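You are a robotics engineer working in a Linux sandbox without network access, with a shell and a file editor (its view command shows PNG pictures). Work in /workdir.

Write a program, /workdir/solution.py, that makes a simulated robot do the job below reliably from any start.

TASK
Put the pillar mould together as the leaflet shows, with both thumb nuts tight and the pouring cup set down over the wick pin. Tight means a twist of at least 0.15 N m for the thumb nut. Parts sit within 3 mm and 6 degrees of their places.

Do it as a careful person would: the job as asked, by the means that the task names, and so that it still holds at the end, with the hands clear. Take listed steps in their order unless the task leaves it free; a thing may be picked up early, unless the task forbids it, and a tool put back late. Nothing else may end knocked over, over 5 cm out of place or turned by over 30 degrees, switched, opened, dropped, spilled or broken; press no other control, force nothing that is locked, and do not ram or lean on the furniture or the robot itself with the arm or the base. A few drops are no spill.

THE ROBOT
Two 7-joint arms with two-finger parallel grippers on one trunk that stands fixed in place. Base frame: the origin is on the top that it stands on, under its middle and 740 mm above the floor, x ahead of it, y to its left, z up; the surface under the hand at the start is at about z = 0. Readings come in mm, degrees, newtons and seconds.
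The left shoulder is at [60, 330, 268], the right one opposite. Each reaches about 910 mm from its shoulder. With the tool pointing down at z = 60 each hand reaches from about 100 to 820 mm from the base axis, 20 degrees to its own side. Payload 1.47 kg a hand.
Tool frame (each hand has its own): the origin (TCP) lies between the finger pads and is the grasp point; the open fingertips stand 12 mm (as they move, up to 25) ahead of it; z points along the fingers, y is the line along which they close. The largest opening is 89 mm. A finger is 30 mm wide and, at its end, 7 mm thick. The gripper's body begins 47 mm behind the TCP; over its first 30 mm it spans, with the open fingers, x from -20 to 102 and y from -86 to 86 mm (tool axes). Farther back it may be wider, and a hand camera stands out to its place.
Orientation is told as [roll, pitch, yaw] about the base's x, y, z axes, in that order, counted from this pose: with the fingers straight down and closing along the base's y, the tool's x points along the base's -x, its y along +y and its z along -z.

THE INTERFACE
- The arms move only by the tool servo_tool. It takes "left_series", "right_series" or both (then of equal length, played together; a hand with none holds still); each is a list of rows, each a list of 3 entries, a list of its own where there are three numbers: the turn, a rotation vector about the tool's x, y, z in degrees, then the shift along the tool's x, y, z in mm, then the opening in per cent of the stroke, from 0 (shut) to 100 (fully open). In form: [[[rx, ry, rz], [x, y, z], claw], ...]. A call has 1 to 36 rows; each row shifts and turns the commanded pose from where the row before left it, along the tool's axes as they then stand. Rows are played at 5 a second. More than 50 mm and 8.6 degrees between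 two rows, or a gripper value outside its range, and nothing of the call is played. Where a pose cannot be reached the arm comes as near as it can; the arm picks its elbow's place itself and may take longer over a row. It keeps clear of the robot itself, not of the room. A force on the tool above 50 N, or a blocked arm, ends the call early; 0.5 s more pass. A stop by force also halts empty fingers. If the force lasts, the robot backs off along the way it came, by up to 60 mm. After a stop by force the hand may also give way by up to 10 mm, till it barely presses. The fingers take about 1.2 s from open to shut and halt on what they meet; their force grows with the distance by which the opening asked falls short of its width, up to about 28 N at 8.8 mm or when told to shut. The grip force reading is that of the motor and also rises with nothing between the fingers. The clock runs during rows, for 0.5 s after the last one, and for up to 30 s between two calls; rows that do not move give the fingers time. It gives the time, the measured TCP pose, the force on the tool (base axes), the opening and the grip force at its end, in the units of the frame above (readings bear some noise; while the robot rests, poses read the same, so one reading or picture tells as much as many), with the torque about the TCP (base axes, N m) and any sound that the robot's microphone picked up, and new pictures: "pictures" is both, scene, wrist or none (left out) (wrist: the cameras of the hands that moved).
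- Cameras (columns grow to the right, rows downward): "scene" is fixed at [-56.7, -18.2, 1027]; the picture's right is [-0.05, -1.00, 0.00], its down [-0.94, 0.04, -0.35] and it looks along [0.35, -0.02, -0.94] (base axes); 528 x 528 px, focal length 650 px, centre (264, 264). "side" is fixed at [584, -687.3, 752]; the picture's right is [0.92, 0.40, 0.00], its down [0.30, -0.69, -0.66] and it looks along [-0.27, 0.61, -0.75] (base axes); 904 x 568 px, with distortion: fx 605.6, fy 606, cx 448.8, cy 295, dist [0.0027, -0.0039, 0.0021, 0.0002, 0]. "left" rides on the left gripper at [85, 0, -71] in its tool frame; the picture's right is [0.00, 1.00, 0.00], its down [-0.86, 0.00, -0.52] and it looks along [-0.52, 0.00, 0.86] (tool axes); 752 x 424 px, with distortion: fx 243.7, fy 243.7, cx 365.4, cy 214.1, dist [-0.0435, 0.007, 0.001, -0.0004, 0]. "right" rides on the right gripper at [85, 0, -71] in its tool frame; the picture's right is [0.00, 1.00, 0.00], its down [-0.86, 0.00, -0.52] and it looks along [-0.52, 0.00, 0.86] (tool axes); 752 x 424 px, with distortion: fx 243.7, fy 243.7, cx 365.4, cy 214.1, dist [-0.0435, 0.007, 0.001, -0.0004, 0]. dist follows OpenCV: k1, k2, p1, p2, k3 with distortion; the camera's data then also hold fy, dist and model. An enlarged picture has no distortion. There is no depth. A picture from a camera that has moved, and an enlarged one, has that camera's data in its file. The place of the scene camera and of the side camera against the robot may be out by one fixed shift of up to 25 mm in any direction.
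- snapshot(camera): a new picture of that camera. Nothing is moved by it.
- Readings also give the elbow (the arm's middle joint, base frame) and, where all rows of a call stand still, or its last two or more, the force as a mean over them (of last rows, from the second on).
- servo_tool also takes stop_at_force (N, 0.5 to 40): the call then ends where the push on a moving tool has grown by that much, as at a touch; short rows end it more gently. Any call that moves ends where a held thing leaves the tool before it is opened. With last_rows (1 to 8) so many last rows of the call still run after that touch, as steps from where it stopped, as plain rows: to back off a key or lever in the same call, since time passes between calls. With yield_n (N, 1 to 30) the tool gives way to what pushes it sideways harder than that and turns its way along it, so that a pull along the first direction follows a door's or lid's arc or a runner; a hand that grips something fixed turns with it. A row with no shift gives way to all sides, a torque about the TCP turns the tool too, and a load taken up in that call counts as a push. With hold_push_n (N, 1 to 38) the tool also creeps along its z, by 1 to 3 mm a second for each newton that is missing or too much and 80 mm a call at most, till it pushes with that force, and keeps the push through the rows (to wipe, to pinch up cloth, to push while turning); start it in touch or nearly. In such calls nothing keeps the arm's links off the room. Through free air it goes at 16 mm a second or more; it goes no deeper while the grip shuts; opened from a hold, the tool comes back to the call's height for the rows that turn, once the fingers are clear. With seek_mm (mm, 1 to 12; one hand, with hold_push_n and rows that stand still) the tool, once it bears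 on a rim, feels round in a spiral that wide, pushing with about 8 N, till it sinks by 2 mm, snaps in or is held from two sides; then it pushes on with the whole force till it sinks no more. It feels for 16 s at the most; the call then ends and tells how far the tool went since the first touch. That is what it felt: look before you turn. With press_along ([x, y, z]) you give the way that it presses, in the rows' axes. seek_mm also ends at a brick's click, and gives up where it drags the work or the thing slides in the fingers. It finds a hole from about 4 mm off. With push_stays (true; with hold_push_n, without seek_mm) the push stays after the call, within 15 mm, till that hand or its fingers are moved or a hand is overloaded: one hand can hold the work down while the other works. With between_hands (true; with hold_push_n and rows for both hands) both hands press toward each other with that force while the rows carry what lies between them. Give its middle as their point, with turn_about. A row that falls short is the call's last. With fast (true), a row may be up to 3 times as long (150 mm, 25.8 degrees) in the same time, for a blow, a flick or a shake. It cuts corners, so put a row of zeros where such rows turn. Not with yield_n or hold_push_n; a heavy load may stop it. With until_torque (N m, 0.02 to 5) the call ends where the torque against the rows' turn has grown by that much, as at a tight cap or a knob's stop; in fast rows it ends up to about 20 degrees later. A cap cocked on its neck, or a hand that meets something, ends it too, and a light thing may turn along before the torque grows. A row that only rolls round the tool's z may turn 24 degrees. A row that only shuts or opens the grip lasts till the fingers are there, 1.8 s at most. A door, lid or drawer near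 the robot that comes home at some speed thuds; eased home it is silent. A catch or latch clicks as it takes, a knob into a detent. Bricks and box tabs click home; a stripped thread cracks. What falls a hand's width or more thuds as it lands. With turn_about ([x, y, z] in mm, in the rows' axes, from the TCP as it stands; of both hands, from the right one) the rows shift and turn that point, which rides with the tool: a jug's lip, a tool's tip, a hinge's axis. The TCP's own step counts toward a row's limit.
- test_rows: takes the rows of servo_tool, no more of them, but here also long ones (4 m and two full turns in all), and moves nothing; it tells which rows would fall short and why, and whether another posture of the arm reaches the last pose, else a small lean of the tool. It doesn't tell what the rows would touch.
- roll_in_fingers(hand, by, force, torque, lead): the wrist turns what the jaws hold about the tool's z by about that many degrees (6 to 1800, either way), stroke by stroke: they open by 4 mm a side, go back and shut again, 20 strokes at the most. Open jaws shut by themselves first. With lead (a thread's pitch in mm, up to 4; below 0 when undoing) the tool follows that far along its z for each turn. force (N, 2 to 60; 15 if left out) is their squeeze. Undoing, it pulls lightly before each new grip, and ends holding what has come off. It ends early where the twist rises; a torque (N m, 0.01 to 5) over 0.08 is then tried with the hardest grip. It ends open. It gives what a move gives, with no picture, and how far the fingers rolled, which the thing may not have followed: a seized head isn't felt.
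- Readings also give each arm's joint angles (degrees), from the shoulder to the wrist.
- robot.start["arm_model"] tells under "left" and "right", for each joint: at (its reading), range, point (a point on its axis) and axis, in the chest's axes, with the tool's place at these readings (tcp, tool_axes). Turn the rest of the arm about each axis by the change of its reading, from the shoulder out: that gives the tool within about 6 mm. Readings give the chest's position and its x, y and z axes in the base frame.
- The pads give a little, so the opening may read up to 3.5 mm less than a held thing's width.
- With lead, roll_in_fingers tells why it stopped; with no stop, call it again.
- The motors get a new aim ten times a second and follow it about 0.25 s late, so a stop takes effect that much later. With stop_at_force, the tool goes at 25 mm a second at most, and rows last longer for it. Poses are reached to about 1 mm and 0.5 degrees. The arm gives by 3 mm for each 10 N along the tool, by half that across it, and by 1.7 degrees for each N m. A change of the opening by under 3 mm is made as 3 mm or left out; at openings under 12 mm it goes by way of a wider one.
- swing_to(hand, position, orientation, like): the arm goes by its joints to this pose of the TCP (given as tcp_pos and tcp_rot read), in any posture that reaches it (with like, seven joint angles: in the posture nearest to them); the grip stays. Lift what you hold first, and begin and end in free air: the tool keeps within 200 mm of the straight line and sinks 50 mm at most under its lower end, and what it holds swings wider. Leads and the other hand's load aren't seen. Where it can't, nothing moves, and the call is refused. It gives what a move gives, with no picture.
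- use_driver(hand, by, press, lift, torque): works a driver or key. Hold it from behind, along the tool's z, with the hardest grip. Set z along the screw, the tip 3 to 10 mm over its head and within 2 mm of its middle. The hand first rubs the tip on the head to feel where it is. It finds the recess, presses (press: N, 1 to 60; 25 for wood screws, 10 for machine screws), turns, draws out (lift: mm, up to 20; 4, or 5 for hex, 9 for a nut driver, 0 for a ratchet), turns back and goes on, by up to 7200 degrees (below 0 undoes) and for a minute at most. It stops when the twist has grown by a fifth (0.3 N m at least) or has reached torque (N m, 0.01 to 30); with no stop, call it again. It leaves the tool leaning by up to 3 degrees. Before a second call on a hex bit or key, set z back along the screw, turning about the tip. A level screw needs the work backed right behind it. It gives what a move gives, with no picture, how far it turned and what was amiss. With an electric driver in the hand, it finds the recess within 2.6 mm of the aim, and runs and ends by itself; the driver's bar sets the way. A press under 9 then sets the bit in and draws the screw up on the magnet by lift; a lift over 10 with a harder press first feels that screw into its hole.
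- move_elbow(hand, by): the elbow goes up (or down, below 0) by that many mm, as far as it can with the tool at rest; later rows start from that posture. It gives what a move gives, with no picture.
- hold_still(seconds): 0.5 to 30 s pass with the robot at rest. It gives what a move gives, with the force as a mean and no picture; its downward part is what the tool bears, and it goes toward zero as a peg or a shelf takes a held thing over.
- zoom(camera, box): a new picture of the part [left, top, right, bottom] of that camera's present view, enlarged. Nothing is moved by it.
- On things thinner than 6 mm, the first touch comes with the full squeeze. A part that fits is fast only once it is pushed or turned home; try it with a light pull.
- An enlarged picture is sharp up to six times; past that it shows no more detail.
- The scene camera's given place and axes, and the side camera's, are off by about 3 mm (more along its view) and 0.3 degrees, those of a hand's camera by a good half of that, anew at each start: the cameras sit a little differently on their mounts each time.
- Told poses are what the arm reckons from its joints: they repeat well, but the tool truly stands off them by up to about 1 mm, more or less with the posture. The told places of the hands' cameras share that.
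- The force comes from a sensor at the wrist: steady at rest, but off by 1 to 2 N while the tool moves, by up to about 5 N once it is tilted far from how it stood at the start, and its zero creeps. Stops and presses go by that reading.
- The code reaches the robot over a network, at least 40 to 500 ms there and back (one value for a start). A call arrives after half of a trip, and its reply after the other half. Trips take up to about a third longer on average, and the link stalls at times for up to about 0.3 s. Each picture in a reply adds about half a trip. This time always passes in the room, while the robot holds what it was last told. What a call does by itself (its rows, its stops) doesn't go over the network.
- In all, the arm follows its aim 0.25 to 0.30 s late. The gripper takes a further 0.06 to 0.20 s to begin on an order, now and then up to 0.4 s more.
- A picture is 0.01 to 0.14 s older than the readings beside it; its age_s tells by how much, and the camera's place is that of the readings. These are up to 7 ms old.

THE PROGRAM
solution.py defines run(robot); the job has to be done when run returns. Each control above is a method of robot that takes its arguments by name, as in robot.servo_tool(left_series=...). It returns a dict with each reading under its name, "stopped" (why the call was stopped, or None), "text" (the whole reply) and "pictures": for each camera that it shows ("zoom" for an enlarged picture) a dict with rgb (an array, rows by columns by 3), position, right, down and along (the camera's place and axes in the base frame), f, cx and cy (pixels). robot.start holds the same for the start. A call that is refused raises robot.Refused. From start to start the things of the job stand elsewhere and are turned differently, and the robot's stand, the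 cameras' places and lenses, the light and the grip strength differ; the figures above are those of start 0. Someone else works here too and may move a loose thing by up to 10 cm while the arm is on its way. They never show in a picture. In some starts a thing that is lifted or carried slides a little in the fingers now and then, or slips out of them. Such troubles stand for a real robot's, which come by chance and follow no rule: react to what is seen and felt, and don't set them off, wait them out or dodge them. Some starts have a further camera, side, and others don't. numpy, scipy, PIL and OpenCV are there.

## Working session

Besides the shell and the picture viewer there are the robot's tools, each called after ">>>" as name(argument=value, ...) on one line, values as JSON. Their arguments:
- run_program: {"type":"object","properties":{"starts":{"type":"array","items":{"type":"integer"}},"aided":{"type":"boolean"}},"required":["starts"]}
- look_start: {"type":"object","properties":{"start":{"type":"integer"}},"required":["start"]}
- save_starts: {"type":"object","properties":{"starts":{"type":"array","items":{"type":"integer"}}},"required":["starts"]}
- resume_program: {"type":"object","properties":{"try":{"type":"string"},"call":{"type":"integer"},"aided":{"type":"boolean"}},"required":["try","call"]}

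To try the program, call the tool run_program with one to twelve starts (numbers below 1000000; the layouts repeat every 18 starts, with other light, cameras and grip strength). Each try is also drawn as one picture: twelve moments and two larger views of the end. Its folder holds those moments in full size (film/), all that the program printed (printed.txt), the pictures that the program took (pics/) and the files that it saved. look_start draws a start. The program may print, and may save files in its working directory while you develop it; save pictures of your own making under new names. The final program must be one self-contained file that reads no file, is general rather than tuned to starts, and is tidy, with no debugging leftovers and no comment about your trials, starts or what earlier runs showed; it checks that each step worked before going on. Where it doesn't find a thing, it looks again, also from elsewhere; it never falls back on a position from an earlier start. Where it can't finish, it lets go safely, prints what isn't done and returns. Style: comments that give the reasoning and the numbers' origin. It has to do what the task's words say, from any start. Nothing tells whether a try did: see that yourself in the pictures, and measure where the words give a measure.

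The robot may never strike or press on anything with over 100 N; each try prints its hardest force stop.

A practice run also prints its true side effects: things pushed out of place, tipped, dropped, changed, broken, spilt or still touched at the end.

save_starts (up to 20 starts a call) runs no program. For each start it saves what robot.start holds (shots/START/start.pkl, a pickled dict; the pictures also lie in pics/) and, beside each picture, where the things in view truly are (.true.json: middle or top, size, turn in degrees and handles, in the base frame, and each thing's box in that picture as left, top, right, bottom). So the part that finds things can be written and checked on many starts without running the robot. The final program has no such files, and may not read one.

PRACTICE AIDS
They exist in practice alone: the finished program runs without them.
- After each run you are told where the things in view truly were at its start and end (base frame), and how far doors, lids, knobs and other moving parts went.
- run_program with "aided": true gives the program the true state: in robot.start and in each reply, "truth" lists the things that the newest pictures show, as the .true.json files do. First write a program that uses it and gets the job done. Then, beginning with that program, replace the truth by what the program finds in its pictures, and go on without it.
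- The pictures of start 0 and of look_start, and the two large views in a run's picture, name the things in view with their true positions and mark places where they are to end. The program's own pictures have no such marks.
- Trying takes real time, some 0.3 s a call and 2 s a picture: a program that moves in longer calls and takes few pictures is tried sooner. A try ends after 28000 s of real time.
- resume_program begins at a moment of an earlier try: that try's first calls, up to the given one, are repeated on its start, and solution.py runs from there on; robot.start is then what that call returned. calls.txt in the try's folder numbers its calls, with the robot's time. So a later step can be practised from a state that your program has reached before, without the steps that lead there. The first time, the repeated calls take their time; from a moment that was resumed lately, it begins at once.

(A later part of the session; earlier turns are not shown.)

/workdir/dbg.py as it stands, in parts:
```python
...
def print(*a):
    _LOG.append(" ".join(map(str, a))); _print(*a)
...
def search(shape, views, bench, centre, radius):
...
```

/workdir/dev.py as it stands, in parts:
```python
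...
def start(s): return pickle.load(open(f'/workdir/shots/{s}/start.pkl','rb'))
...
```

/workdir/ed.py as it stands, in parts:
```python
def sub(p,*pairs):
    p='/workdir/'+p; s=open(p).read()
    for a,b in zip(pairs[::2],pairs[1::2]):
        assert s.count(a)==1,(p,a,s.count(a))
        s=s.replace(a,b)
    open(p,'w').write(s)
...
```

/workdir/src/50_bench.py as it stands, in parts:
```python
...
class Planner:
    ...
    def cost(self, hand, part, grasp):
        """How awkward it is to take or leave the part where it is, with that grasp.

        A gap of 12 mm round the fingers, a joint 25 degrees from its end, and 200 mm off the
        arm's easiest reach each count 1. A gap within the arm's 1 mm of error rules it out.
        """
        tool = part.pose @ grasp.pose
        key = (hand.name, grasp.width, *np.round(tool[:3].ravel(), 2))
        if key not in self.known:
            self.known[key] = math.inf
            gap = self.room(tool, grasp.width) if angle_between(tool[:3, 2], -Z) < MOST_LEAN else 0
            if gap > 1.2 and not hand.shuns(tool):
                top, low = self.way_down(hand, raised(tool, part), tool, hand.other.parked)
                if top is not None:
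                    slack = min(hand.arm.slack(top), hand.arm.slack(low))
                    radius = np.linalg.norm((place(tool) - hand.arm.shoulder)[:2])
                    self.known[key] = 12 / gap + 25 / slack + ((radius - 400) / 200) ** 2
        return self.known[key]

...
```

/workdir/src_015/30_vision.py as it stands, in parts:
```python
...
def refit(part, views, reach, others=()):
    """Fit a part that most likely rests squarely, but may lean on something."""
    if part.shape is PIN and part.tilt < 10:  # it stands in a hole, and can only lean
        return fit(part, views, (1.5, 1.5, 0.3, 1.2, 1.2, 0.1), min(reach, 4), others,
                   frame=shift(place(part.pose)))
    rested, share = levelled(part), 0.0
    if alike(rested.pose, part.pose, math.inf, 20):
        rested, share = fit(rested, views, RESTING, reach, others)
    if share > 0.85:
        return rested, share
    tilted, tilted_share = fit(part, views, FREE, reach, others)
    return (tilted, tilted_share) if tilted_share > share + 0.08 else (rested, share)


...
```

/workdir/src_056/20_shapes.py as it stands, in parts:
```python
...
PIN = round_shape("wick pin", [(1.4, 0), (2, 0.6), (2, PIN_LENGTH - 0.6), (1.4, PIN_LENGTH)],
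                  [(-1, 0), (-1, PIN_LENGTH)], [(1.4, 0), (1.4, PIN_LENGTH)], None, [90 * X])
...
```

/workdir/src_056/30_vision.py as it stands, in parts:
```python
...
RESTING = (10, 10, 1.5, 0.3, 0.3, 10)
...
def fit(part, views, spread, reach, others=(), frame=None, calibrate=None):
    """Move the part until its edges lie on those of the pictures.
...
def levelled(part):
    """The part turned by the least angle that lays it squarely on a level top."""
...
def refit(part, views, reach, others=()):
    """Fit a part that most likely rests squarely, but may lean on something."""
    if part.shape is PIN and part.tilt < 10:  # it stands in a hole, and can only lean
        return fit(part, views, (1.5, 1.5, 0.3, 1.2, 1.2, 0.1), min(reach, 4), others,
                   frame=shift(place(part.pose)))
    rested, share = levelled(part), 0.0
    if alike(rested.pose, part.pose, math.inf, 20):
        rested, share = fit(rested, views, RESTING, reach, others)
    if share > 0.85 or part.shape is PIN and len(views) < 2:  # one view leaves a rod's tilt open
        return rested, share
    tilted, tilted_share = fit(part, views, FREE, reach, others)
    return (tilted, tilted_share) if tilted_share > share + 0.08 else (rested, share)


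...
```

>>> run_program(starts=[73,93,94,95,96,97], aided=true)

```text
start 73: the program ran to its end; ended at 583 s after 339 calls; force stops 0; side effects: none; picture: runs/060_start73/film.png
truly, at the start (base frame, mm): wick pin middle [413.0, 180.0, 75.0], turned -90.0 degrees; mould half middle [223.0, -45.0, 49.0], turned -137.0 degrees; mould half middle [224.0, 248.0, 49.0], turned 103.0 degrees; clamp collar middle [298.0, -190.0, 21.0], turned -90.0 degrees; top plate middle [403.0, -190.0, 21.0], turned -90.0 degrees; pouring cup middle [349.0, 339.0, 25.0], turned -142.0 degrees; thumb nut middle [495.0, -86.0, 16.0], turned -179.0 degrees; thumb nut middle [540.0, -253.0, 12.0], turned 96.0 degrees; mould base middle [363.0, 30.0, 70.0], turned -90.0 degrees; pillar mould leaflet middle [649.0, 34.0, 133.0], turned -90.0 degrees; grey work board middle [373.0, 30.0, 17.0], turned -90.0 degrees
truly, at the end (base frame, mm): wick pin middle [364.0, 31.0, 75.0], turned 150.0 degrees; mould half middle [223.0, -45.0, 49.0], turned -137.0 degrees; mould half middle [224.0, 248.0, 49.0], turned 103.0 degrees; clamp collar middle [298.0, -190.0, 21.0], turned -90.0 degrees; top plate middle [403.0, -190.0, 21.0], turned -90.0 degrees; pouring cup middle [349.0, 339.0, 25.0], turned -142.0 degrees; thumb nut middle [495.0, -86.0, 16.0], turned -179.0 degrees; thumb nut middle [540.0, -253.0, 12.0], turned 97.0 degrees
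DROP wick pin at [410. 170. 296.]
Setback while trying to fit the wick pin: the wick pin has slipped out of the fingers.
Setback while trying to fit the wick pin: the wick pin has slipped out of the fingers.
DROP wick pin at [330.  50. 271.]
Setback while trying to fit the wick pin: the wick pin is not on its seat.
The mould is put together, both nuts are tight and the cup is on.
cpu 126 pictures 126 calls 339

start 93: the program ran to its end; ended at 1173 s after 818 calls; force stops 0; side effects: none; picture: runs/060_start93/film.png
truly, at the start (base frame, mm): wick pin middle [413.0, 230.0, 75.0], turned -90.0 degrees; mould half middle [259.0, 242.0, 49.0], turned 48.0 degrees; mould half middle [250.0, 321.0, 49.0], turned -33.0 degrees; clamp collar middle [298.0, -140.0, 21.0], turned -90.0 degrees; top plate middle [403.0, -140.0, 21.0], turned -90.0 degrees; pouring cup middle [330.0, 325.0, 25.0], turned -125.0 degrees; thumb nut middle [499.0, -26.0, 16.0], turned 152.0 degrees; thumb nut middle [531.0, -190.0, 16.0], turned -22.0 degrees; mould base middle [363.0, 80.0, 70.0], turned -90.0 degrees; grey work board middle [373.0, 80.0, 17.0], turned -90.0 degrees; pillar mould leaflet middle [644.0, 102.0, 133.0], turned -91.0 degrees
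truly, at the end (base frame, mm): wick pin middle [363.0, 81.0, 75.0], turned 37.0 degrees; mould half middle [259.0, 242.0, 49.0], turned 48.0 degrees; mould half middle [250.0, 321.0, 49.0], turned -33.0 degrees; clamp collar middle [298.0, -140.0, 21.0], turned -90.0 degrees; top plate middle [401.0, -139.0, 21.0], turned -96.0 degrees; pouring cup middle [330.0, 325.0, 25.0], turned -125.0 degrees; thumb nut middle [499.0, -26.0, 16.0], turned 152.0 degrees; thumb nut middle [531.0, -190.0, 16.0], turned -22.0 degrees
DROP wick pin at [368.  55. 296.]
Setback while trying to fit the wick pin: the wick pin is not on its seat.
Setback while trying to fit the wick pin: the right arm finds no way to a pose.
Setback while trying to fit the wick pin: the wick pin does not go home.
Setback while trying to fit the wick pin: the wick pin does not go home.
Setback while trying to fit the wick pin: the wick pin does not go home.
Setback while trying to fit the wick pin: the wick pin does not go home.
The mould is put together, both nuts are tight and the cup is on.
cpu 170 pictures 234 calls 815

start 94: the program ran to its end; ended at 508 s after 284 calls; force stops 0; side effects: none; picture: runs/060_start94/film.png
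truly, at the start (base frame, mm): wick pin middle [413.0, 230.0, 75.0], turned -90.0 degrees; mould half middle [239.0, -8.0, 49.0], turned 100.0 degrees; mould half middle [159.0, 262.0, 11.0], turned 56.0 degrees; clamp collar middle [298.0, -140.0, 21.0], turned -90.0 degrees; top plate middle [403.0, -140.0, 21.0], turned -90.0 degrees; pouring cup middle [401.0, 361.0, 25.0], turned 139.0 degrees; thumb nut middle [452.0, 187.0, 16.0], turned 151.0 degrees; thumb nut middle [460.0, -192.0, 16.0], turned -136.0 degrees; pillar mould leaflet middle [646.0, 83.0, 133.0], turned -92.0 degrees; mould base middle [363.0, 80.0, 70.0], turned -90.0 degrees; grey work board middle [373.0, 80.0, 17.0], turned -90.0 degrees
truly, at the end (base frame, mm): wick pin middle [363.0, 80.0, 75.0], turned -124.0 degrees; mould half middle [239.0, -8.0, 49.0], turned 100.0 degrees; mould half middle [159.0, 262.0, 11.0], turned 56.0 degrees; clamp collar middle [298.0, -140.0, 21.0], turned -90.0 degrees; top plate middle [403.0, -140.0, 21.0], turned -90.0 degrees; pouring cup middle [401.0, 361.0, 25.0], turned 139.0 degrees; thumb nut middle [452.0, 187.0, 16.0], turned 151.0 degrees; thumb nut middle [460.0, -192.0, 16.0], turned -136.0 degrees
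DROP wick pin at [344.  96. 295.]
Setback while trying to fit the wick pin: the wick pin is not on its seat.
DROP wick pin at [316.  81. 197.]
Setback while trying to fit the wick pin: the wick pin is not on its seat.
The mould is put together, both nuts are tight and the cup is on.
cpu 121 pictures 101 calls 284

start 95: the program ran to its end; ended at 425 s after 241 calls; force stops 0; side effects: none; picture: runs/060_start95/film.png
truly, at the start (base frame, mm): wick pin middle [413.0, 230.0, 75.0], turned -90.0 degrees; mould half middle [250.0, 39.0, 49.0], turned 99.0 degrees; mould half middle [240.0, 387.0, 49.0], turned -125.0 degrees; clamp collar middle [298.0, -140.0, 21.0], turned -90.0 degrees; top plate middle [403.0, -140.0, 21.0], turned -90.0 degrees; pouring cup middle [514.0, 359.0, 25.0], turned 116.0 degrees; thumb nut middle [442.0, 161.0, 16.0], turned -57.0 degrees; thumb nut middle [433.0, -249.0, 16.0], turned -17.0 degrees; pillar mould leaflet middle [650.0, 77.0, 133.0], turned -90.0 degrees; mould base middle [363.0, 80.0, 70.0], turned -90.0 degrees; grey work board middle [373.0, 80.0, 17.0], turned -90.0 degrees
truly, at the end (base frame, mm): wick pin middle [363.0, 80.0, 75.0], turned 90.0 degrees; mould half middle [250.0, 39.0, 49.0], turned 99.0 degrees; mould half middle [240.0, 387.0, 49.0], turned -125.0 degrees; clamp collar middle [298.0, -140.0, 21.0], turned -90.0 degrees; top plate middle [403.0, -140.0, 21.0], turned -90.0 degrees; pouring cup middle [514.0, 359.0, 25.0], turned 116.0 degrees; thumb nut middle [442.0, 161.0, 16.0], turned -57.0 degrees; thumb nut middle [433.0, -249.0, 16.0], turned -17.0 degrees
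DROP wick pin at [348.  69. 295.]
Setback while trying to fit the wick pin: the wick pin is not on its seat.
Setback while trying to fit the wick pin: the wick pin has slipped out of the fingers.
DROP wick pin at [381.  75. 308.]
The mould is put together, both nuts are tight and the cup is on.
cpu 91 pictures 95 calls 241

start 96: the program ran to its end; ended at 718 s after 342 calls; force stops 0; side effects: none; picture: runs/060_start96/film.png
truly, at the start (base frame, mm): wick pin middle [413.0, 30.0, 75.0], turned -90.0 degrees; mould half middle [261.0, -64.0, 49.0], turned 117.0 degrees; mould half middle [251.0, 164.0, 49.0], turned 131.0 degrees; clamp collar middle [298.0, -340.0, 21.0], turned -90.0 degrees; top plate middle [403.0, -340.0, 21.0], turned -90.0 degrees; pouring cup middle [506.0, 161.0, 25.0], turned -80.0 degrees; thumb nut middle [488.0, -47.0, 16.0], turned 89.0 degrees; thumb nut middle [483.0, -410.0, 16.0], turned -117.0 degrees; mould base middle [363.0, -120.0, 70.0], turned -90.0 degrees; grey work board middle [373.0, -120.0, 17.0], turned -90.0 degrees; pillar mould leaflet middle [650.0, -112.0, 133.0], turned -91.0 degrees
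truly, at the end (base frame, mm): wick pin middle [363.0, -120.0, 75.0], turned 132.0 degrees; mould half middle [261.0, -64.0, 49.0], turned 117.0 degrees; mould half middle [251.0, 164.0, 49.0], turned 131.0 degrees; clamp collar middle [298.0, -340.0, 21.0], turned -90.0 degrees; top plate middle [403.0, -340.0, 21.0], turned -90.0 degrees; pouring cup middle [506.0, 161.0, 25.0], turned -80.0 degrees; thumb nut middle [488.0, -47.0, 16.0], turned 89.0 degrees; thumb nut middle [483.0, -410.0, 16.0], turned -117.0 degrees
DROP wick pin at [ 350. -112.  296.]
Setback while trying to fit the wick pin: the wick pin is not on its seat.
DROP wick pin at [ 335. -134.  306.]
Setback while trying to fit the wick pin: the wick pin is not on its seat.
The mould is put together, both nuts are tight and the cup is on.
cpu 139 pictures 108 calls 342

start 97: the program ran to its end; ended at 773 s after 370 calls; force stops 0; side effects: none; picture: runs/060_start97/film.png
truly, at the start (base frame, mm): wick pin middle [413.0, 80.0, 75.0], turned -90.0 degrees; mould half middle [221.0, -116.0, 49.0], turned -45.0 degrees; mould half middle [230.0, 19.0, 49.0], turned -17.0 degrees; clamp collar middle [298.0, -290.0, 21.0], turned -90.0 degrees; top plate middle [403.0, -290.0, 21.0], turned -90.0 degrees; pouring cup middle [368.0, 150.0, 25.0], turned -46.0 degrees; thumb nut middle [506.0, -34.0, 16.0], turned 52.0 degrees; thumb nut middle [410.0, -403.0, 16.0], turned 47.0 degrees; mould base middle [363.0, -70.0, 70.0], turned -90.0 degrees; grey work board middle [373.0, -70.0, 17.0], turned -90.0 degrees; pillar mould leaflet middle [640.0, -70.0, 133.0], turned -90.0 degrees
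truly, at the end (base frame, mm): wick pin middle [364.0, -68.0, 75.0], turned -59.0 degrees; mould half middle [221.0, -116.0, 49.0], turned -45.0 degrees; mould half middle [230.0, 19.0, 49.0], turned -17.0 degrees; clamp collar middle [298.0, -290.0, 21.0], turned -90.0 degrees; top plate middle [403.0, -290.0, 21.0], turned -90.0 degrees; pouring cup middle [368.0, 150.0, 25.0], turned -46.0 degrees; thumb nut middle [506.0, -34.0, 16.0], turned 52.0 degrees; thumb nut middle [410.0, -403.0, 16.0], turned 47.0 degrees
DROP wick pin at [374. -49. 296.]
Setback while trying to fit the wick pin: the wick pin is not on its seat.
DROP wick pin at [355. -81. 272.]
Setback while trying to fit the wick pin: the wick pin is not on its seat.
Setback while trying to fit the wick pin: the right arm finds no way to a pose.
The mould is put together, both nuts are tight and the cup is on.
cpu 146 pictures 121 calls 366
```

```bash
cd /workdir && ./L 60_93 "Setback|PROPP|STAGING|NOTED.*wick pin|stop=2|set_opening<pick.* w[0-4]\.|REFUSED|set_down|NOTED.*top plate" 190 | head -50; ./L 60_93 | awk '/does not go home/{exit} {print}' | grep -E "sight_load|sight_base|feel<insert|feel<lower" | tail -42 | cut -c1-165 | head -24
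```

```text
   NOTED recognise<holds_pin wick pin (414.46,231.10,74.48) yaw 90.17 tilt 0.55 truth [([413.0, 230.0, 75.0], -90.0, 0)]
   NOTED glimpse<find_plate top plate (403.59,-140.42,21.63) yaw 90.01 tilt 0.27 truth [([403.0, -140.0, 21.0], -90.0, 0)]
#56 t93 set_opening<pick L (414.0,231.4,127.9) (0.1,0.0,30.1) F(0.3,-0.3,-0.1) Tz0.0 w3.8
Setback while trying to fit the wick pin: the wick pin is not on its seat.
   NOTED recognise<survey top plate (403.57,-140.07,21.43) yaw 89.98 tilt 0.11 truth [([403.0, -140.0, 21.0], -90.0, 0)]
   NOTED examine<hunt wick pin (394.32,-31.36,32.89) yaw 13.66 tilt 83.85 truth [([394.0, -31.0, 33.0], 24.0, 96)]
#146 t251 set_opening<pick R (399.9,-47.5,46.8) (0.1,-23.7,-72.1) F(0.1,0.1,0.9) Tz0.01 w3.8
Setback while trying to fit the wick pin: the right arm finds no way to a pose.
#156 t276 feel<set_down R (399.9,-46.6,47.1) (-0.1,-23.9,-72.1) F(0.2,0.1,1.3) Tz0.01 w3.8 stop=3 TOUCH
   NOTED recognise<survey top plate (403.21,-139.51,21.72) yaw 88.85 tilt 0.11 truth [([403.0, -139.0, 21.0], -91.0, 0)]
   NOTED recognise<survey wick pin (394.93,-31.26,32.35) yaw 18.60 tilt 90.00 truth [([395.0, -30.0, 34.0], 24.0, 96)]
#191 t325 set_opening<pick R (397.4,-38.4,40.0) (0.0,29.9,-71.8) F(0.1,-0.3,-0.4) Tz0.03 w3.5
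#201 t351 feel<insert R (347.7,76.3,97.6) (-0.2,-60.2,-5.5) F(-0.4,0.6,0.5) Tz-0.04 w3.5 stop=2 TOUCH
Setback while trying to fit the wick pin: the wick pin does not go home.
#291 t443 feel<set_down R (396.3,-35.4,39.9) (0.1,30.0,-71.6) F(0.1,-0.3,0.1) Tz0.03 w3.5 stop=3 TOUCH
   NOTED recognise<survey top plate (403.06,-139.68,21.57) yaw 88.10 tilt 0.13 truth [([403.0, -139.0, 21.0], -92.0, 0)]
   NOTED recognise<survey wick pin (393.75,-28.21,31.50) yaw 18.97 tilt 89.99 truth [([394.0, -27.0, 34.0], 24.0, 96)]
#336 t527 set_opening<pick R (398.7,-42.0,44.0) (-0.2,30.0,-71.6) F(-0.3,-0.1,-0.3) Tz0.01 w3.5
#346 t553 feel<insert R (339.2,77.5,105.0) (-0.1,-60.1,-5.7) F(-0.3,0.5,0.9) Tz-0.05 w3.5 stop=2 TOUCH
Setback while trying to fit the wick pin: the wick pin does not go home.
#436 t645 feel<set_down R (398.5,-41.5,44.0) (0.0,30.0,-71.2) F(0.1,-0.3,0.3) Tz0.02 w3.5 stop=3 TOUCH
   NOTED recognise<survey top plate (402.64,-139.07,21.61) yaw 86.34 tilt 0.14 truth [([402.0, -139.0, 21.0], -94.0, 0)]
   NOTED recognise<survey wick pin (392.96,-26.05,27.83) yaw 19.20 tilt 90.00 truth [([393.0, -27.0, 34.0], 25.0, 96)]
#471 t698 set_opening<pick R (398.3,-40.6,44.1) (0.0,30.0,-71.1) F(0.1,-0.3,-0.6) Tz0.01 w3.5
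#481 t724 feel<insert R (339.3,77.3,103.8) (0.0,-60.0,-5.8) F(-0.6,0.4,0.6) Tz-0.05 w3.5 stop=2 TOUCH
Setback while trying to fit the wick pin: the wick pin does not go home.
#571 t816 feel<set_down R (397.5,-39.5,44.3) (-0.2,30.0,-71.1) F(-0.2,0.0,0.1) Tz0.01 w3.5 stop=3 TOUCH
   NOTED recognise<survey top plate (402.40,-138.73,21.39) yaw 85.27 tilt 0.14 truth [([402.0, -139.0, 21.0], -95.0, 0)]
   NOTED recognise<survey wick pin (392.64,-26.28,28.02) yaw 19.51 tilt 89.99 truth [([393.0, -26.0, 34.0], 25.0, 96)]
#606 t864 set_opening<pick R (397.3,-41.3,43.3) (-0.1,30.3,-71.0) F(-0.5,-0.4,0.1) Tz0.0 w3.5
#616 t890 feel<insert R (340.0,77.5,105.7) (0.3,-59.6,-6.0) F(-0.7,0.5,0.6) Tz-0.04 w3.5 stop=2 TOUCH
Setback while trying to fit the wick pin: the wick pin does not go home.
#706 t982 feel<set_down R (397.3,-39.4,43.8) (0.0,30.3,-70.8) F(0.6,-0.3,0.6) Tz0.04 w3.5 stop=3 TOUCH
   NOTED recognise<survey top plate (401.90,-138.81,21.86) yaw 84.13 tilt 0.17 truth [([401.0, -139.0, 21.0], -96.0, 0)]
   NOTED examine<hunt wick pin (391.37,-24.80,33.44) yaw 17.89 tilt 83.55 truth [([391.0, -25.0, 34.0], 25.0, 97)]
#784 t1119 set_opening<pick R (395.7,-36.5,40.4) (0.2,36.3,-70.8) F(0.2,-0.4,-0.7) Tz0.02 w3.5
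#794 t1144 feel<insert R (347.0,82.3,101.5) (0.0,-60.1,-11.0) F(-0.2,0.6,0.5) Tz-0.06 w3.5 stop=2 TOUCH
   fit18 sight_base<sight_pin mould base (364.06,80.17,69.50) yaw -89.90 tilt 0.02 share 0.97 moved (0.9,0.3,-0.0) (0.0,-0.0,0.1)
   fit19 sight_base<sight_pin mould base (364.30,80.36,69.50) yaw -89.81 tilt 0.03 share 0.96 moved (0.2,0.2,-0.0) (-0.0,-0.0,0.1)
   fit56 sight_base<sight_pin mould base (364.14,80.11,69.50) yaw -89.85 tilt 0.00 share 0.92 moved (0.7,-0.0,0.0) (-0.0,-0.0,0.2)
   fit57 sight_base<sight_pin mould base (364.15,80.06,69.50) yaw -89.88 tilt 0.01 share 0.96 moved (0.0,-0.1,0.0) (-0.0,-0.0,-0.0)
   fit134 sight_load<sight wick pin (363.07,80.59,231.16) yaw 120.11 tilt 0.06 share 0.81 moved (0.0,-0.0,-0.0) (-0.1,0.0,0.0)
#200 t343 feel<lower R (347.5,76.3,131.6) (-0.2,-60.2,-5.4) F(-0.6,0.8,0.1) Tz-0.08 w3.5 stop=4
#201 t351 feel<insert R (347.7,76.3,97.6) (-0.2,-60.2,-5.5) F(-0.4,0.6,0.5) Tz-0.04 w3.5 stop=2 TOUCH
#204 t354 feel<lower R (355.1,81.0,107.0) (-0.1,-60.2,-6.0) F(-0.4,0.7,0.2) Tz-0.07 w3.5 stop=4
   fit135 sight_load<sight wick pin (362.93,80.12,98.68) yaw 119.67 tilt 0.01 share 0.91 moved (0.1,-0.0,0.0) (-0.0,0.0,0.0)
   fit136 sight_base<sight mould base (363.05,80.04,69.50) yaw -89.89 tilt 0.00 share 0.92 moved (-0.3,-0.1,-0.0) (-0.0,-0.0,0.1)
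#212 t361 feel<insert R (355.6,81.0,97.7) (-0.1,-60.2,-5.5) F(-0.5,0.8,0.6) Tz-0.08 w3.5 stop=4 TOUCH
   fit137 sight_load<sight wick pin (363.22,79.99,96.42) yaw 120.18 tilt 0.03 share 0.93 moved (0.1,0.0,0.0) (-0.0,0.0,0.0)
   fit138 sight_base<sight mould base (362.90,79.84,69.50) yaw -89.94 tilt 0.01 share 0.90 moved (-0.1,-0.2,0.0) (0.0,-0.0,-0.0)
#221 t369 feel<insert R (357.2,80.5,97.6) (-0.1,-60.2,-5.5) F(-0.6,0.5,0.9) Tz-0.05 w3.5 stop=4 TOUCH
   fit139 sight_load<sight wick pin (364.40,79.59,97.06) yaw 120.17 tilt 0.01 share 0.95 moved (0.1,-0.0,0.0) (0.0,0.0,-0.0)
   fit140 sight_base<sight mould base (362.65,79.93,69.49) yaw -89.79 tilt 0.01 share 0.93 moved (-0.3,0.1,-0.0) (0.0,-0.0,0.1)
#230 t376 feel<insert R (353.2,80.8,97.6) (-0.1,-60.2,-5.5) F(-0.9,0.6,0.9) Tz-0.09 w3.5 stop=4 TOUCH
   fit141 sight_load<sight wick pin (361.10,80.11,96.76) yaw 120.15 tilt 0.02 share 0.84 moved (0.0,0.0,-0.0) (0.0,0.0,-0.0)
   fit142 sight_base<sight mould base (363.24,80.07,69.49) yaw -89.75 tilt 0.01 share 0.90 moved (0.6,0.1,-0.0) (-0.0,0.0,0.0)
#239 t384 feel<insert R (355.8,82.3,97.7) (-0.1,-60.2,-5.5) F(-0.4,0.4,0.8) Tz-0.05 w3.5 stop=4 TOUCH
   fit143 sight_load<sight wick pin (363.49,81.79,96.75) yaw 120.18 tilt 0.03 share 0.89 moved (0.0,-0.0,0.0) (-0.0,0.0,0.0)
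   fit144 sight_base<sight mould base (363.07,80.03,69.50) yaw -89.58 tilt 0.01 share 0.86 moved (-0.2,-0.0,0.0) (-0.0,-0.0,0.2)
#248 t392 feel<insert R (354.9,79.3,97.6) (0.0,-60.2,-5.5) F(-0.2,0.6,0.5) Tz-0.07 w3.5 stop=4 TOUCH
   fit145 sight_load<sight wick pin (362.72,78.31,97.16) yaw 120.19 tilt 0.01 share 0.95 moved (-0.1,0.0,-0.0) (0.0,-0.0,-0.0)
```

```bash
cd /workdir && cat > e.py <<'EOF'
from ed import *
sub('src/30_vision.py',
'''    rested, share = levelled(part), 0.0
''','''    if part.shape is PIN and len(views) < 2:  # one view leaves a rod's tilt open
        return fit(part, views, RESTING, reach, others)
    rested, share = levelled(part), 0.0
''',
'''    if share > 0.85 or part.shape is PIN and len(views) < 2:  # one view leaves a rod's tilt open
''','''    if share > 0.85:
''')
EOF
python3 e.py; for r in 060_start93 060_start97 058_start81 057_start70; do echo == $r; grep -B12 "no way" runs/$r/log.txt | grep -E "REFUSED|swing<|rise" | cut -c1-330 | tail -5; done
```

```text
== 060_start93
#150 t260 swing<swing_along R (399.8,-47.3,336.6) (0.1,-24.0,-72.1) F(0.0,0.2,0.5) Tz0.02 w3.8 q[39, 2, 13, 97, -20, 94, -56]
   REFUSED swing_to swing<swing_along (351,71,355) (0,60,-144) (77,-10,1,129,102,-37,-80) it found no way there; nothing moved
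#151 t261 swing<swing_along R (399.9,-47.8,336.6) (0.1,-23.9,-72.3) F(0.1,0.0,0.3) Tz0.02 w3.8 q[39, 2, 12, 97, -20, 94, -56]
#152 t264 swing<swing_along R (399.9,-220.0,330.2) (0.1,0.0,179.8) F(0.0,0.2,-0.3) Tz0.02 w3.8 q[17, -24, 0, 123, 0, 80, 18]
   REFUSED swing_to swing<swing_along (351,71,355) (0,60,-144) (77,-10,1,129,102,-37,-80) it found no way there; nothing moved
== 060_start97
#290 t620 swing<swing_along R (399.8,-220.0,329.6) (0.0,-0.1,179.9) F(-0.3,0.0,0.0) Tz-0.01 w3.8 q[15, -24, 2, 123, 1, 80, 17]
   REFUSED swing_to swing<swing_along (346,-74,271) (-0,60,-166) (81,-15,0,155,94,-53,-47) it found no way there; nothing moved
   REFUSED swing_to swing<swing_along (346,-74,411) (-0,60,-166) (83,-23,-4,130,114,-61,-86) it found no way there; nothing moved
#291 t622 swing<swing_along R (399.9,-219.9,329.9) (0.0,-0.1,180.0) F(-0.3,0.0,0.0) Tz0.0 w3.8 q[15, -24, 2, 123, 1, 80, 17]
   REFUSED swing_to swing<swing_along (346,-74,411) (-0,60,-166) (83,-23,-4,130,114,-61,-86) it found no way there; nothing moved
== 058_start81
#153 t285 swing<swing_along R (258.9,65.6,337.9) (0.2,-17.0,158.7) F(0.0,0.4,0.2) Tz0.01 w3.9 q[41, -5, 13, 105, 17, 85, 73]
   REFUSED swing_to swing<swing_along (348,22,354) (-0,60,-151) (79,-15,1,134,103,-43,-77) it found no way there; nothing moved
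#154 t287 swing<swing_along R (257.5,66.7,337.7) (0.2,-16.9,158.7) F(0.0,0.3,0.2) Tz0.0 w3.9 q[41, -5, 13, 104, 17, 85, 73]
#155 t290 swing<swing_along R (400.0,-219.1,329.8) (-0.2,-0.2,179.9) F(0.2,0.3,0.4) Tz-0.01 w3.9 q[17, -23, 1, 123, 0, 80, 18]
   REFUSED swing_to swing<swing_along (348,22,354) (-0,60,-151) (79,-15,1,134,103,-43,-77) it found no way there; nothing moved
== 057_start70
#169 t317 swing<swing_along R (399.9,-220.6,329.9) (-0.1,-0.1,-179.9) F(-0.1,0.1,-0.2) Tz-0.01 w3.9 q[19, -24, -1, 123, 0, 80, 18]
   REFUSED swing_to swing<swing_along (295,-28,216) (0,60,-155) (76,-6,15,163,81,-52,-26) it found no way there; nothing moved
   REFUSED swing_to swing<swing_along (295,-28,356) (0,60,-155) (77,-23,10,141,112,-51,-76) it found no way there; nothing moved
#170 t319 swing<swing_along R (400.0,-220.5,330.0) (-0.1,-0.1,-179.9) F(-0.1,0.1,-0.2) Tz-0.01 w3.9 q[19, -24, -1, 123, 0, 80, 18]
   REFUSED swing_to swing<swing_along (295,-28,356) (0,60,-155) (77,-23,10,141,112,-51,-76) it found no way there; nothing moved
```

```bash
cd /workdir && python3 - <<'EOF'
import re,glob,collections
acc=collections.Counter(); ref=collections.Counter()
for f in glob.glob('runs/*/log.txt'):
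    if int(f[5:8])<21: continue
    for l in open(f):
        m=re.search(r' w([\d.]+) q\[(.*?)\]',l)
        if m:
            q=[int(x) for x in m[2].split(',')]
            if q[5]<20: acc[(q[5]//15*15)]+=1
        m=re.search(r'REFUSED swing_to \S+ \(.*?\) \(.*?\) \((.*?)\)',l)
        if m and m[1]:
            q=[int(x) for x in m[1].split(',')]; ref[q[5]//15*15]+=1
print(sorted(acc.items())); print(sorted(ref.items()))
EOF
grep -h -E "q\[[^]]*, -[0-9]+, -?[0-9]+\]" runs/0[2-6]*/log.txt | cut -c1-150 | tail -12; python3 -c "
import dev; print(dev.start(0)['arm_model']['right']['range'])"
```

```text
[(-75, 3), (-60, 24), (-45, 2), (-30, 14), (0, 5), (15, 5)]
[(-75, 5), (-60, 24), (-45, 11), (15, 1), (30, 2), (45, 19), (60, 115), (75, 32), (90, 191), (105, 75), (120, 4), (135, 1)]
#886 t1723 swing<swing_along R (428.9,-28.9,193.5) (-0.5,59.8,-105.5) F(0.4,-0.5,0.2) Tz0.09 w26.0 q[8, 15, 0, 139, -83, -53, 30]
#892 t1739 swing<swing_along R (420.6,-54.3,333.4) (-0.4,60.0,-105.5) F(0.8,-0.4,0.8) Tz0.14 w35.5 q[5, -2, 0, 126, -106, -58, 66]
#911 t1774 swing<swing_along L (428.6,0.8,193.2) (0.0,59.8,105.1) F(0.1,0.3,0.9) Tz0.0 w88.4 q[14, 16, 0, 138, -78, -51, 30]
#923 t1797 swing<swing_along L (428.1,-0.3,334.6) (0.1,60.1,104.9) F(0.5,0.4,0.3) Tz-0.06 w25.7 q[12, 2, 2, 122, -104, -52, 69]
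#924 t1799 swing<swing_along L (428.2,-0.4,334.3) (0.1,60.1,104.9) F(0.4,0.3,0.6) Tz-0.05 w25.7 q[12, 2, 2, 122, -104, -52, 69]
#925 t1801 swing<swing_along L (427.5,0.7,194.2) (0.3,59.8,105.1) F(0.1,0.4,0.5) Tz0.0 w25.7 q[14, 16, -1, 138, -79, -51, 30]
#526 t880 swing<swing_along R (263.3,139.0,195.8) (0.0,45.2,-89.9) F(0.4,-0.5,0.0) Tz0.02 w65.6 q[40, 9, 5, 128, -104, -30, 70]
#904 t1649 swing<swing_along R (452.4,-307.0,193.0) (-0.1,60.0,150.1) F(0.5,0.6,0.0) Tz-0.15 w35.6 q[36, 4, 6, 158, 83, -56, -21]
#1040 t1920 swing<swing_along R (447.5,-320.3,195.3) (-0.2,45.1,-163.2) F(-0.4,0.1,0.5) Tz-0.08 w34.8 q[-26, -16, -1, 158, -95, -30, 61]
#1068 t1982 swing<swing_along R (447.4,-320.0,196.2) (-0.4,44.7,-165.6) F(-0.2,0.1,0.4) Tz-0.05 w34.8 q[-26, -18, -1, 158, -96, -28, 64]
#305 t593 swing<swing_along L (407.8,97.1,196.4) (0.0,45.0,142.5) F(0.0,-0.8,-0.2) Tz0.06 w32.5 q[15, -18, -1, 160, -76, -16, 58]
#338 t685 swing<swing_along L (408.2,96.7,195.7) (-0.3,45.3,142.6) F(0.4,-0.5,-0.4) Tz0.0 w60.4 q[16, -18, 0, 162, -68, -16, 51]
[[-175.0, 175.0], [-116.0, 118.0], [-175.0, 175.0], [-3.0, 181.0], [-175.0, 175.0], [-95.0, 178.0], [-175.0, 175.0]]
```

```bash
cd /workdir && cat > e.py <<'EOF'
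from ed import *
sub('src/50_bench.py',
'''        arm's easiest reach each count 1. A gap within the arm's 1 mm of error rules it out.
''','''        arm's easiest reach each count 1; a wrist bent backward counts 3, since the robot will not
        swing a load through the straight wrist. A gap within the arm's 1 mm of error rules it out.
''',
'''                    self.known[key] = 12 / gap + 25 / slack + ((radius - 400) / 200) ** 2
''','''                    self.known[key] = (12 / gap + 25 / slack + ((radius - 400) / 200) ** 2
                                       + 3 * (top[5] < 0))
''')
EOF
python3 e.py; awk 'length>100' src/*.py; (timeout 500 python3 t11.py nut x90,x180 5 1 > o1.txt 2>&1 &) ; (timeout 280 python3 t11.py half x90,y90 5 2;  timeout 250 python3 t11.py cup x90,x180 4 2) > o2.txt 2>&1; sleep 5; cat o1.txt o2.txt
```

```text
nut x90 [('0/0>90 45/45>0', 2), ('45/45>0', 2), ('15/0>90 45/45>0', 1)] last cpu 4
nut x180 [('60/30>90 45/45>0', 3), ('0/0>180 60/30>90 45/45>0', 1), ('shove12s 60/30>90 45/45>0', 1)] last cpu 5
half x90 [('0/0>90 45/45>0', 2), ('30/60>0', 2), ('0/0>90 30/60>0', 1)] last cpu 4
half y90 [('0/0>90 45/45>0', 2), ('45/45>0', 1), ('15/15>90 45/45>0', 1), ('60/30>0', 1)] last cpu 5
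cup x90 [('47/45>0', 1), ('52/45>0', 1), ('41/60>0', 1), ('45/45>0', 1)] last cpu 2
cup x180 [('45/45>90 45/45>0', 3), ('45/45>90 30/60>0', 1)] last cpu 13
```

```bash
cd /workdir && ./D '{"wick pin":1,"mould half":0.3,"clamp collar":0.3,"top plate":0.3,"thumb nut":0.3,"pouring cup":0.3}' 0.4 99
```

```text
2762 lines
```

>>> run_program(starts=[93,81,98,99,140,141], aided=true)

```text
start 93: the program ran to its end; ended at 1347 s after 662 calls; force stops 0; side effects: none; picture: runs/061_start93/film.png
truly, at the start (base frame, mm): wick pin middle [413.0, 230.0, 75.0], turned -90.0 degrees; mould half middle [259.0, 242.0, 49.0], turned 48.0 degrees; mould half middle [250.0, 321.0, 49.0], turned -33.0 degrees; clamp collar middle [298.0, -140.0, 21.0], turned -90.0 degrees; top plate middle [403.0, -140.0, 21.0], turned -90.0 degrees; pouring cup middle [330.0, 325.0, 25.0], turned -125.0 degrees; thumb nut middle [499.0, -26.0, 16.0], turned 152.0 degrees; thumb nut middle [531.0, -190.0, 16.0], turned -22.0 degrees; mould base middle [363.0, 80.0, 70.0], turned -90.0 degrees; grey work board middle [373.0, 80.0, 17.0], turned -90.0 degrees; pillar mould leaflet middle [644.0, 102.0, 133.0], turned -91.0 degrees
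truly, at the end (base frame, mm): wick pin middle [363.0, 80.0, 75.0], turned 65.0 degrees; mould half middle [374.0, 80.0, 67.0], turned -90.0 degrees; mould half middle [352.0, 80.0, 67.0], turned 90.0 degrees; clamp collar middle [363.0, 80.0, 71.0], turned -90.0 degrees; top plate middle [363.0, 80.0, 111.0], turned -91.0 degrees; pouring cup middle [363.0, 79.0, 124.0], turned 144.0 degrees; thumb nut middle [363.0, 24.0, 122.0], turned -5.0 degrees; thumb nut middle [363.0, 136.0, 122.0], turned 110.0 degrees
DROP wick pin at [368.  55. 295.]
Setback while trying to fit the wick pin: the wick pin is not on its seat.
DROP mould half at [291. 191. 261.]
Setback while trying to fit the first mould half: the mould half has slipped out of the fingers.
DROP thumb nut at [491. -20. 207.]
Setback while trying to fit the first thumb nut: the thumb nut has slipped out of the fingers.
The mould is put together, both nuts are tight and the cup is on.
cpu 110 pictures 179 calls 661

start 81: the program ran to its end; ended at 1584 s after 768 calls; force stops 0; side effects: none; picture: runs/061_start81/film.png
truly, at the start (base frame, mm): wick pin middle [413.0, 180.0, 75.0], turned -90.0 degrees; mould half middle [257.0, 357.0, 49.0], turned 119.0 degrees; mould half middle [261.0, 266.0, 49.0], turned 99.0 degrees; clamp collar middle [298.0, -190.0, 21.0], turned -90.0 degrees; top plate middle [403.0, -190.0, 21.0], turned -90.0 degrees; pouring cup middle [460.0, 294.0, 25.0], turned -77.0 degrees; thumb nut middle [465.0, -61.0, 16.0], turned -84.0 degrees; thumb nut middle [465.0, -259.0, 16.0], turned 106.0 degrees; mould base middle [363.0, 30.0, 70.0], turned -90.0 degrees; pillar mould leaflet middle [646.0, 40.0, 133.0], turned -90.0 degrees;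 grey work board middle [373.0, 30.0, 17.0], turned -90.0 degrees
truly, at the end (base frame, mm): wick pin middle [363.0, 30.0, 75.0], turned -131.0 degrees; mould half middle [352.0, 30.0, 67.0], turned 90.0 degrees; mould half middle [374.0, 30.0, 67.0], turned -90.0 degrees; clamp collar middle [363.0, 29.0, 71.0], turned 90.0 degrees; top plate middle [363.0, 30.0, 111.0], turned 90.0 degrees; pouring cup middle [363.0, 29.0, 124.0], turned 133.0 degrees; thumb nut middle [363.0, -26.0, 122.0], turned -105.0 degrees; thumb nut middle [363.0, 86.0, 122.0], turned -62.0 degrees
DROP wick pin at [370.  24. 295.]
Setback while trying to fit the wick pin: the wick pin is not on its seat.
DROP mould half at [259. 255. 262.]
Setback while trying to fit the first mould half: the mould half has slipped out of the fingers.
DROP clamp collar at [ 323. -126.  204.]
Setback while trying to fit the clamp collar: the clamp collar has slipped out of the fingers.
DROP pouring cup at [439. 236. 219.]
Setback while trying to fit the pouring cup: the pouring cup has slipped out of the fingers.
The mould is put together, both nuts are tight and the cup is on.
cpu 117 pictures 197 calls 768

start 98: the program ran to its end; ended at 2310 s after 963 calls; force stops 0; side effects: none; picture: runs/061_start98/film.png
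truly, at the start (base frame, mm): wick pin middle [363.0, 180.0, 75.0], turned -90.0 degrees; mould half middle [201.0, -57.0, 49.0], turned -4.0 degrees; mould half middle [195.0, 63.0, 49.0], turned 33.0 degrees; clamp collar middle [248.0, -190.0, 21.0], turned -90.0 degrees; top plate middle [353.0, -190.0, 21.0], turned -90.0 degrees; pouring cup middle [288.0, 286.0, 25.0], turned 157.0 degrees; thumb nut middle [434.0, 56.0, 16.0], turned -137.0 degrees; thumb nut middle [449.0, -307.0, 16.0], turned -21.0 degrees; pillar mould leaflet middle [590.0, 30.0, 133.0], turned -90.0 degrees; mould base middle [313.0, 30.0, 70.0], turned -90.0 degrees; grey work board middle [323.0, 30.0, 17.0], turned -90.0 degrees
truly, at the end (base frame, mm): wick pin middle [313.0, 29.0, 75.0], turned 123.0 degrees; mould half middle [325.0, 29.0, 67.0], turned -90.0 degrees; mould half middle [302.0, 30.0, 67.0], turned 90.0 degrees; clamp collar middle [313.0, 29.0, 71.0], turned -90.0 degrees; top plate middle [314.0, 30.0, 111.0], turned -90.0 degrees; pouring cup middle [288.0, 286.0, 25.0], turned 157.0 degrees; thumb nut middle [371.0, 3.0, 16.0], turned -68.0 degrees; thumb nut middle [313.0, -26.0, 122.0], turned 19.0 degrees
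DROP wick pin at [349. 136. 295.]
Setback while trying to fit the wick pin: the wick pin has slipped out of the fingers.
DROP mould half at [296.  30. 261.]
Setback while trying to fit the first mould half: the first mould half is not on its seat.
DROP thumb nut at [390.  47. 207.]
Setback while trying to fit the first thumb nut: the thumb nut has slipped out of the fingers.
Setback while trying to fit the second thumb nut: no hand gets at the thumb nut.
Setback while trying to fit the second thumb nut: no hand gets at the thumb nut.
Setback while trying to fit the second thumb nut: no hand gets at the thumb nut.
Setback while trying to fit the second thumb nut: no hand gets at the thumb nut.
Setback while trying to fit the second thumb nut: no hand gets at the thumb nut.
Setback while trying to fit the second thumb nut: no hand gets at the thumb nut.
Setback while trying to fit the second thumb nut: no hand gets at the thumb nut.
Setback while trying to fit the second thumb nut: no hand gets at the thumb nut.
Setback while trying to fit the second thumb nut: no hand gets at the thumb nut.
Setback while trying to fit the second thumb nut: no hand gets at the thumb nut.
Setback while trying to fit the second thumb nut: no hand gets at the thumb nut.
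Setback while trying to fit the second thumb nut: no hand gets at the thumb nut.
Setback while trying to fit the second thumb nut: no hand gets at the thumb nut.
Setback while trying to fit the second thumb nut: no hand gets at the thumb nut.
Setback while trying to fit the second thumb nut: no hand gets at the thumb nut.
Setback while trying to fit the second thumb nut: no hand gets at the thumb nut.
Setback while trying to fit the second thumb nut: no hand gets at the thumb nut.
Giving up: too many setbacks. Not done: fit the second thumb nut, tighten the second thumb nut, fit the pouring cup, check the wick pin.
cpu 1114 pictures 354 calls 963

start 99: the program ran to its end; ended at 1343 s after 656 calls; force stops 0; side effects: none; picture: runs/061_start99/film.png
truly, at the start (base frame, mm): wick pin middle [413.0, 180.0, 75.0], turned -90.0 degrees; mould half middle [257.0, 357.0, 49.0], turned 119.0 degrees; mould half middle [261.0, 266.0, 49.0], turned 99.0 degrees; clamp collar middle [298.0, -190.0, 21.0], turned -90.0 degrees; top plate middle [403.0, -190.0, 21.0], turned -90.0 degrees; pouring cup middle [460.0, 294.0, 25.0], turned -77.0 degrees; thumb nut middle [465.0, -61.0, 16.0], turned -84.0 degrees; thumb nut middle [465.0, -259.0, 16.0], turned 106.0 degrees; mould base middle [363.0, 30.0, 70.0], turned -90.0 degrees; pillar mould leaflet middle [646.0, 40.0, 133.0], turned -90.0 degrees; grey work board middle [373.0, 30.0, 17.0], turned -90.0 degrees
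truly, at the end (base frame, mm): wick pin middle [363.0, 30.0, 75.0], turned -81.0 degrees; mould half middle [374.0, 30.0, 67.0], turned -90.0 degrees; mould half middle [352.0, 30.0, 67.0], turned 90.0 degrees; clamp collar middle [363.0, 30.0, 71.0], turned -90.0 degrees; top plate middle [363.0, 31.0, 111.0], turned -90.0 degrees; pouring cup middle [362.0, 30.0, 124.0], turned -46.0 degrees; thumb nut middle [363.0, -26.0, 122.0], turned 107.0 degrees; thumb nut middle [363.0, 86.0, 122.0], turned 74.0 degrees
DROP wick pin at [404. 151. 295.]
Setback while trying to fit the wick pin: the wick pin has slipped out of the fingers.
DROP top plate at [342.  15. 204.]
Setback while trying to fit the top plate: the top plate is not on its seat.
DROP thumb nut at [385. 102. 208.]
Setback while trying to fit the second thumb nut: the thumb nut has slipped out of the fingers.
The mould is put together, both nuts are tight and the cup is on.
cpu 99 pictures 173 calls 656

start 140: the program ran to its end; ended at 1729 s after 810 calls; force stops 0; side effects: none; picture: runs/061_start140/film.png
truly, at the start (base frame, mm): wick pin middle [363.0, 230.0, 75.0], turned -90.0 degrees; mould half middle [185.0, 273.0, 49.0], turned -46.0 degrees; mould half middle [167.0, 145.0, 49.0], turned -90.0 degrees; clamp collar middle [248.0, -140.0, 21.0], turned -90.0 degrees; top plate middle [353.0, -140.0, 21.0], turned -90.0 degrees; pouring cup middle [374.0, 393.0, 25.0], turned -141.0 degrees; thumb nut middle [412.0, 14.0, 16.0], turned -101.0 degrees; thumb nut middle [434.0, -247.0, 16.0], turned -142.0 degrees; pillar mould leaflet middle [595.0, 103.0, 133.0], turned -89.0 degrees; mould base middle [313.0, 80.0, 70.0], turned -90.0 degrees; grey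 work board middle [323.0, 80.0, 17.0], turned -90.0 degrees
truly, at the end (base frame, mm): wick pin middle [312.0, 80.0, 75.0], turned -79.0 degrees; mould half middle [324.0, 79.0, 67.0], turned -90.0 degrees; mould half middle [301.0, 80.0, 67.0], turned 90.0 degrees; clamp collar middle [313.0, 80.0, 71.0], turned -90.0 degrees; top plate middle [313.0, 80.0, 111.0], turned 90.0 degrees; pouring cup middle [313.0, 80.0, 124.0], turned -105.0 degrees; thumb nut middle [312.0, 24.0, 122.0], turned -153.0 degrees; thumb nut middle [312.0, 136.0, 122.0], turned -91.0 degrees
DROP wick pin at [355. 203. 296.]
Setback while trying to fit the wick pin: the wick pin has slipped out of the fingers.
Setback while trying to fit the wick pin: the wick pin has slipped out of the fingers.
DROP thumb nut at [ 417. -204.  207.]
Setback while trying to fit the second thumb nut: the thumb nut has slipped out of the fingers.
DROP pouring cup at [315. 100. 219.]
Setback while trying to fit the pouring cup: the pouring cup is not on its seat.
Setback while trying to fit the pouring cup: the fingers did not close on the pouring cup.
The mould is put together, both nuts are tight and the cup is on.
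cpu 146 pictures 225 calls 810

start 141: the program ran to its end; ended at 1690 s after 879 calls; force stops 0; side effects: none; picture: runs/061_start141/film.png
truly, at the start (base frame, mm): wick pin middle [363.0, 230.0, 75.0], turned -90.0 degrees; mould half middle [182.0, -72.0, 49.0], turned -128.0 degrees; mould half middle [149.0, 13.0, 17.0], turned -15.0 degrees; clamp collar middle [248.0, -140.0, 21.0], turned -90.0 degrees; top plate middle [353.0, -140.0, 21.0], turned -90.0 degrees; pouring cup middle [425.0, 397.0, 25.0], turned 158.0 degrees; thumb nut middle [436.0, -7.0, 16.0], turned 72.0 degrees; thumb nut middle [467.0, -246.0, 16.0], turned -60.0 degrees; mould base middle [313.0, 80.0, 70.0], turned -90.0 degrees; grey work board middle [323.0, 80.0, 17.0], turned -90.0 degrees; pillar mould leaflet middle [590.0, 80.0, 133.0], turned -90.0 degrees
truly, at the end (base frame, mm): wick pin middle [313.0, 80.0, 75.0], turned 143.0 degrees; mould half middle [302.0, 80.0, 67.0], turned 90.0 degrees; mould half middle [325.0, 80.0, 67.0], turned -90.0 degrees; clamp collar middle [314.0, 81.0, 71.0], turned -90.0 degrees; top plate middle [313.0, 80.0, 111.0], turned 90.0 degrees; pouring cup middle [313.0, 80.0, 124.0], turned 159.0 degrees; thumb nut middle [313.0, 136.0, 122.0], turned -133.0 degrees; thumb nut middle [313.0, 24.0, 122.0], turned -28.0 degrees
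DROP wick pin at [359. 220. 295.]
Setback while trying to fit the wick pin: the wick pin has slipped out of the fingers.
DROP mould half at [323.  71. 261.]
Setback while trying to fit the first mould half: the first mould half is not on its seat.
DROP thumb nut at [301.  34. 207.]
Setback while trying to fit the first thumb nut: the first thumb nut is not on its seat.
Setback while trying to fit the second thumb nut: the right arm finds no way to a pose.
The mould is put together, both nuts are tight and the cup is on.
cpu 204 pictures 225 calls 876
```

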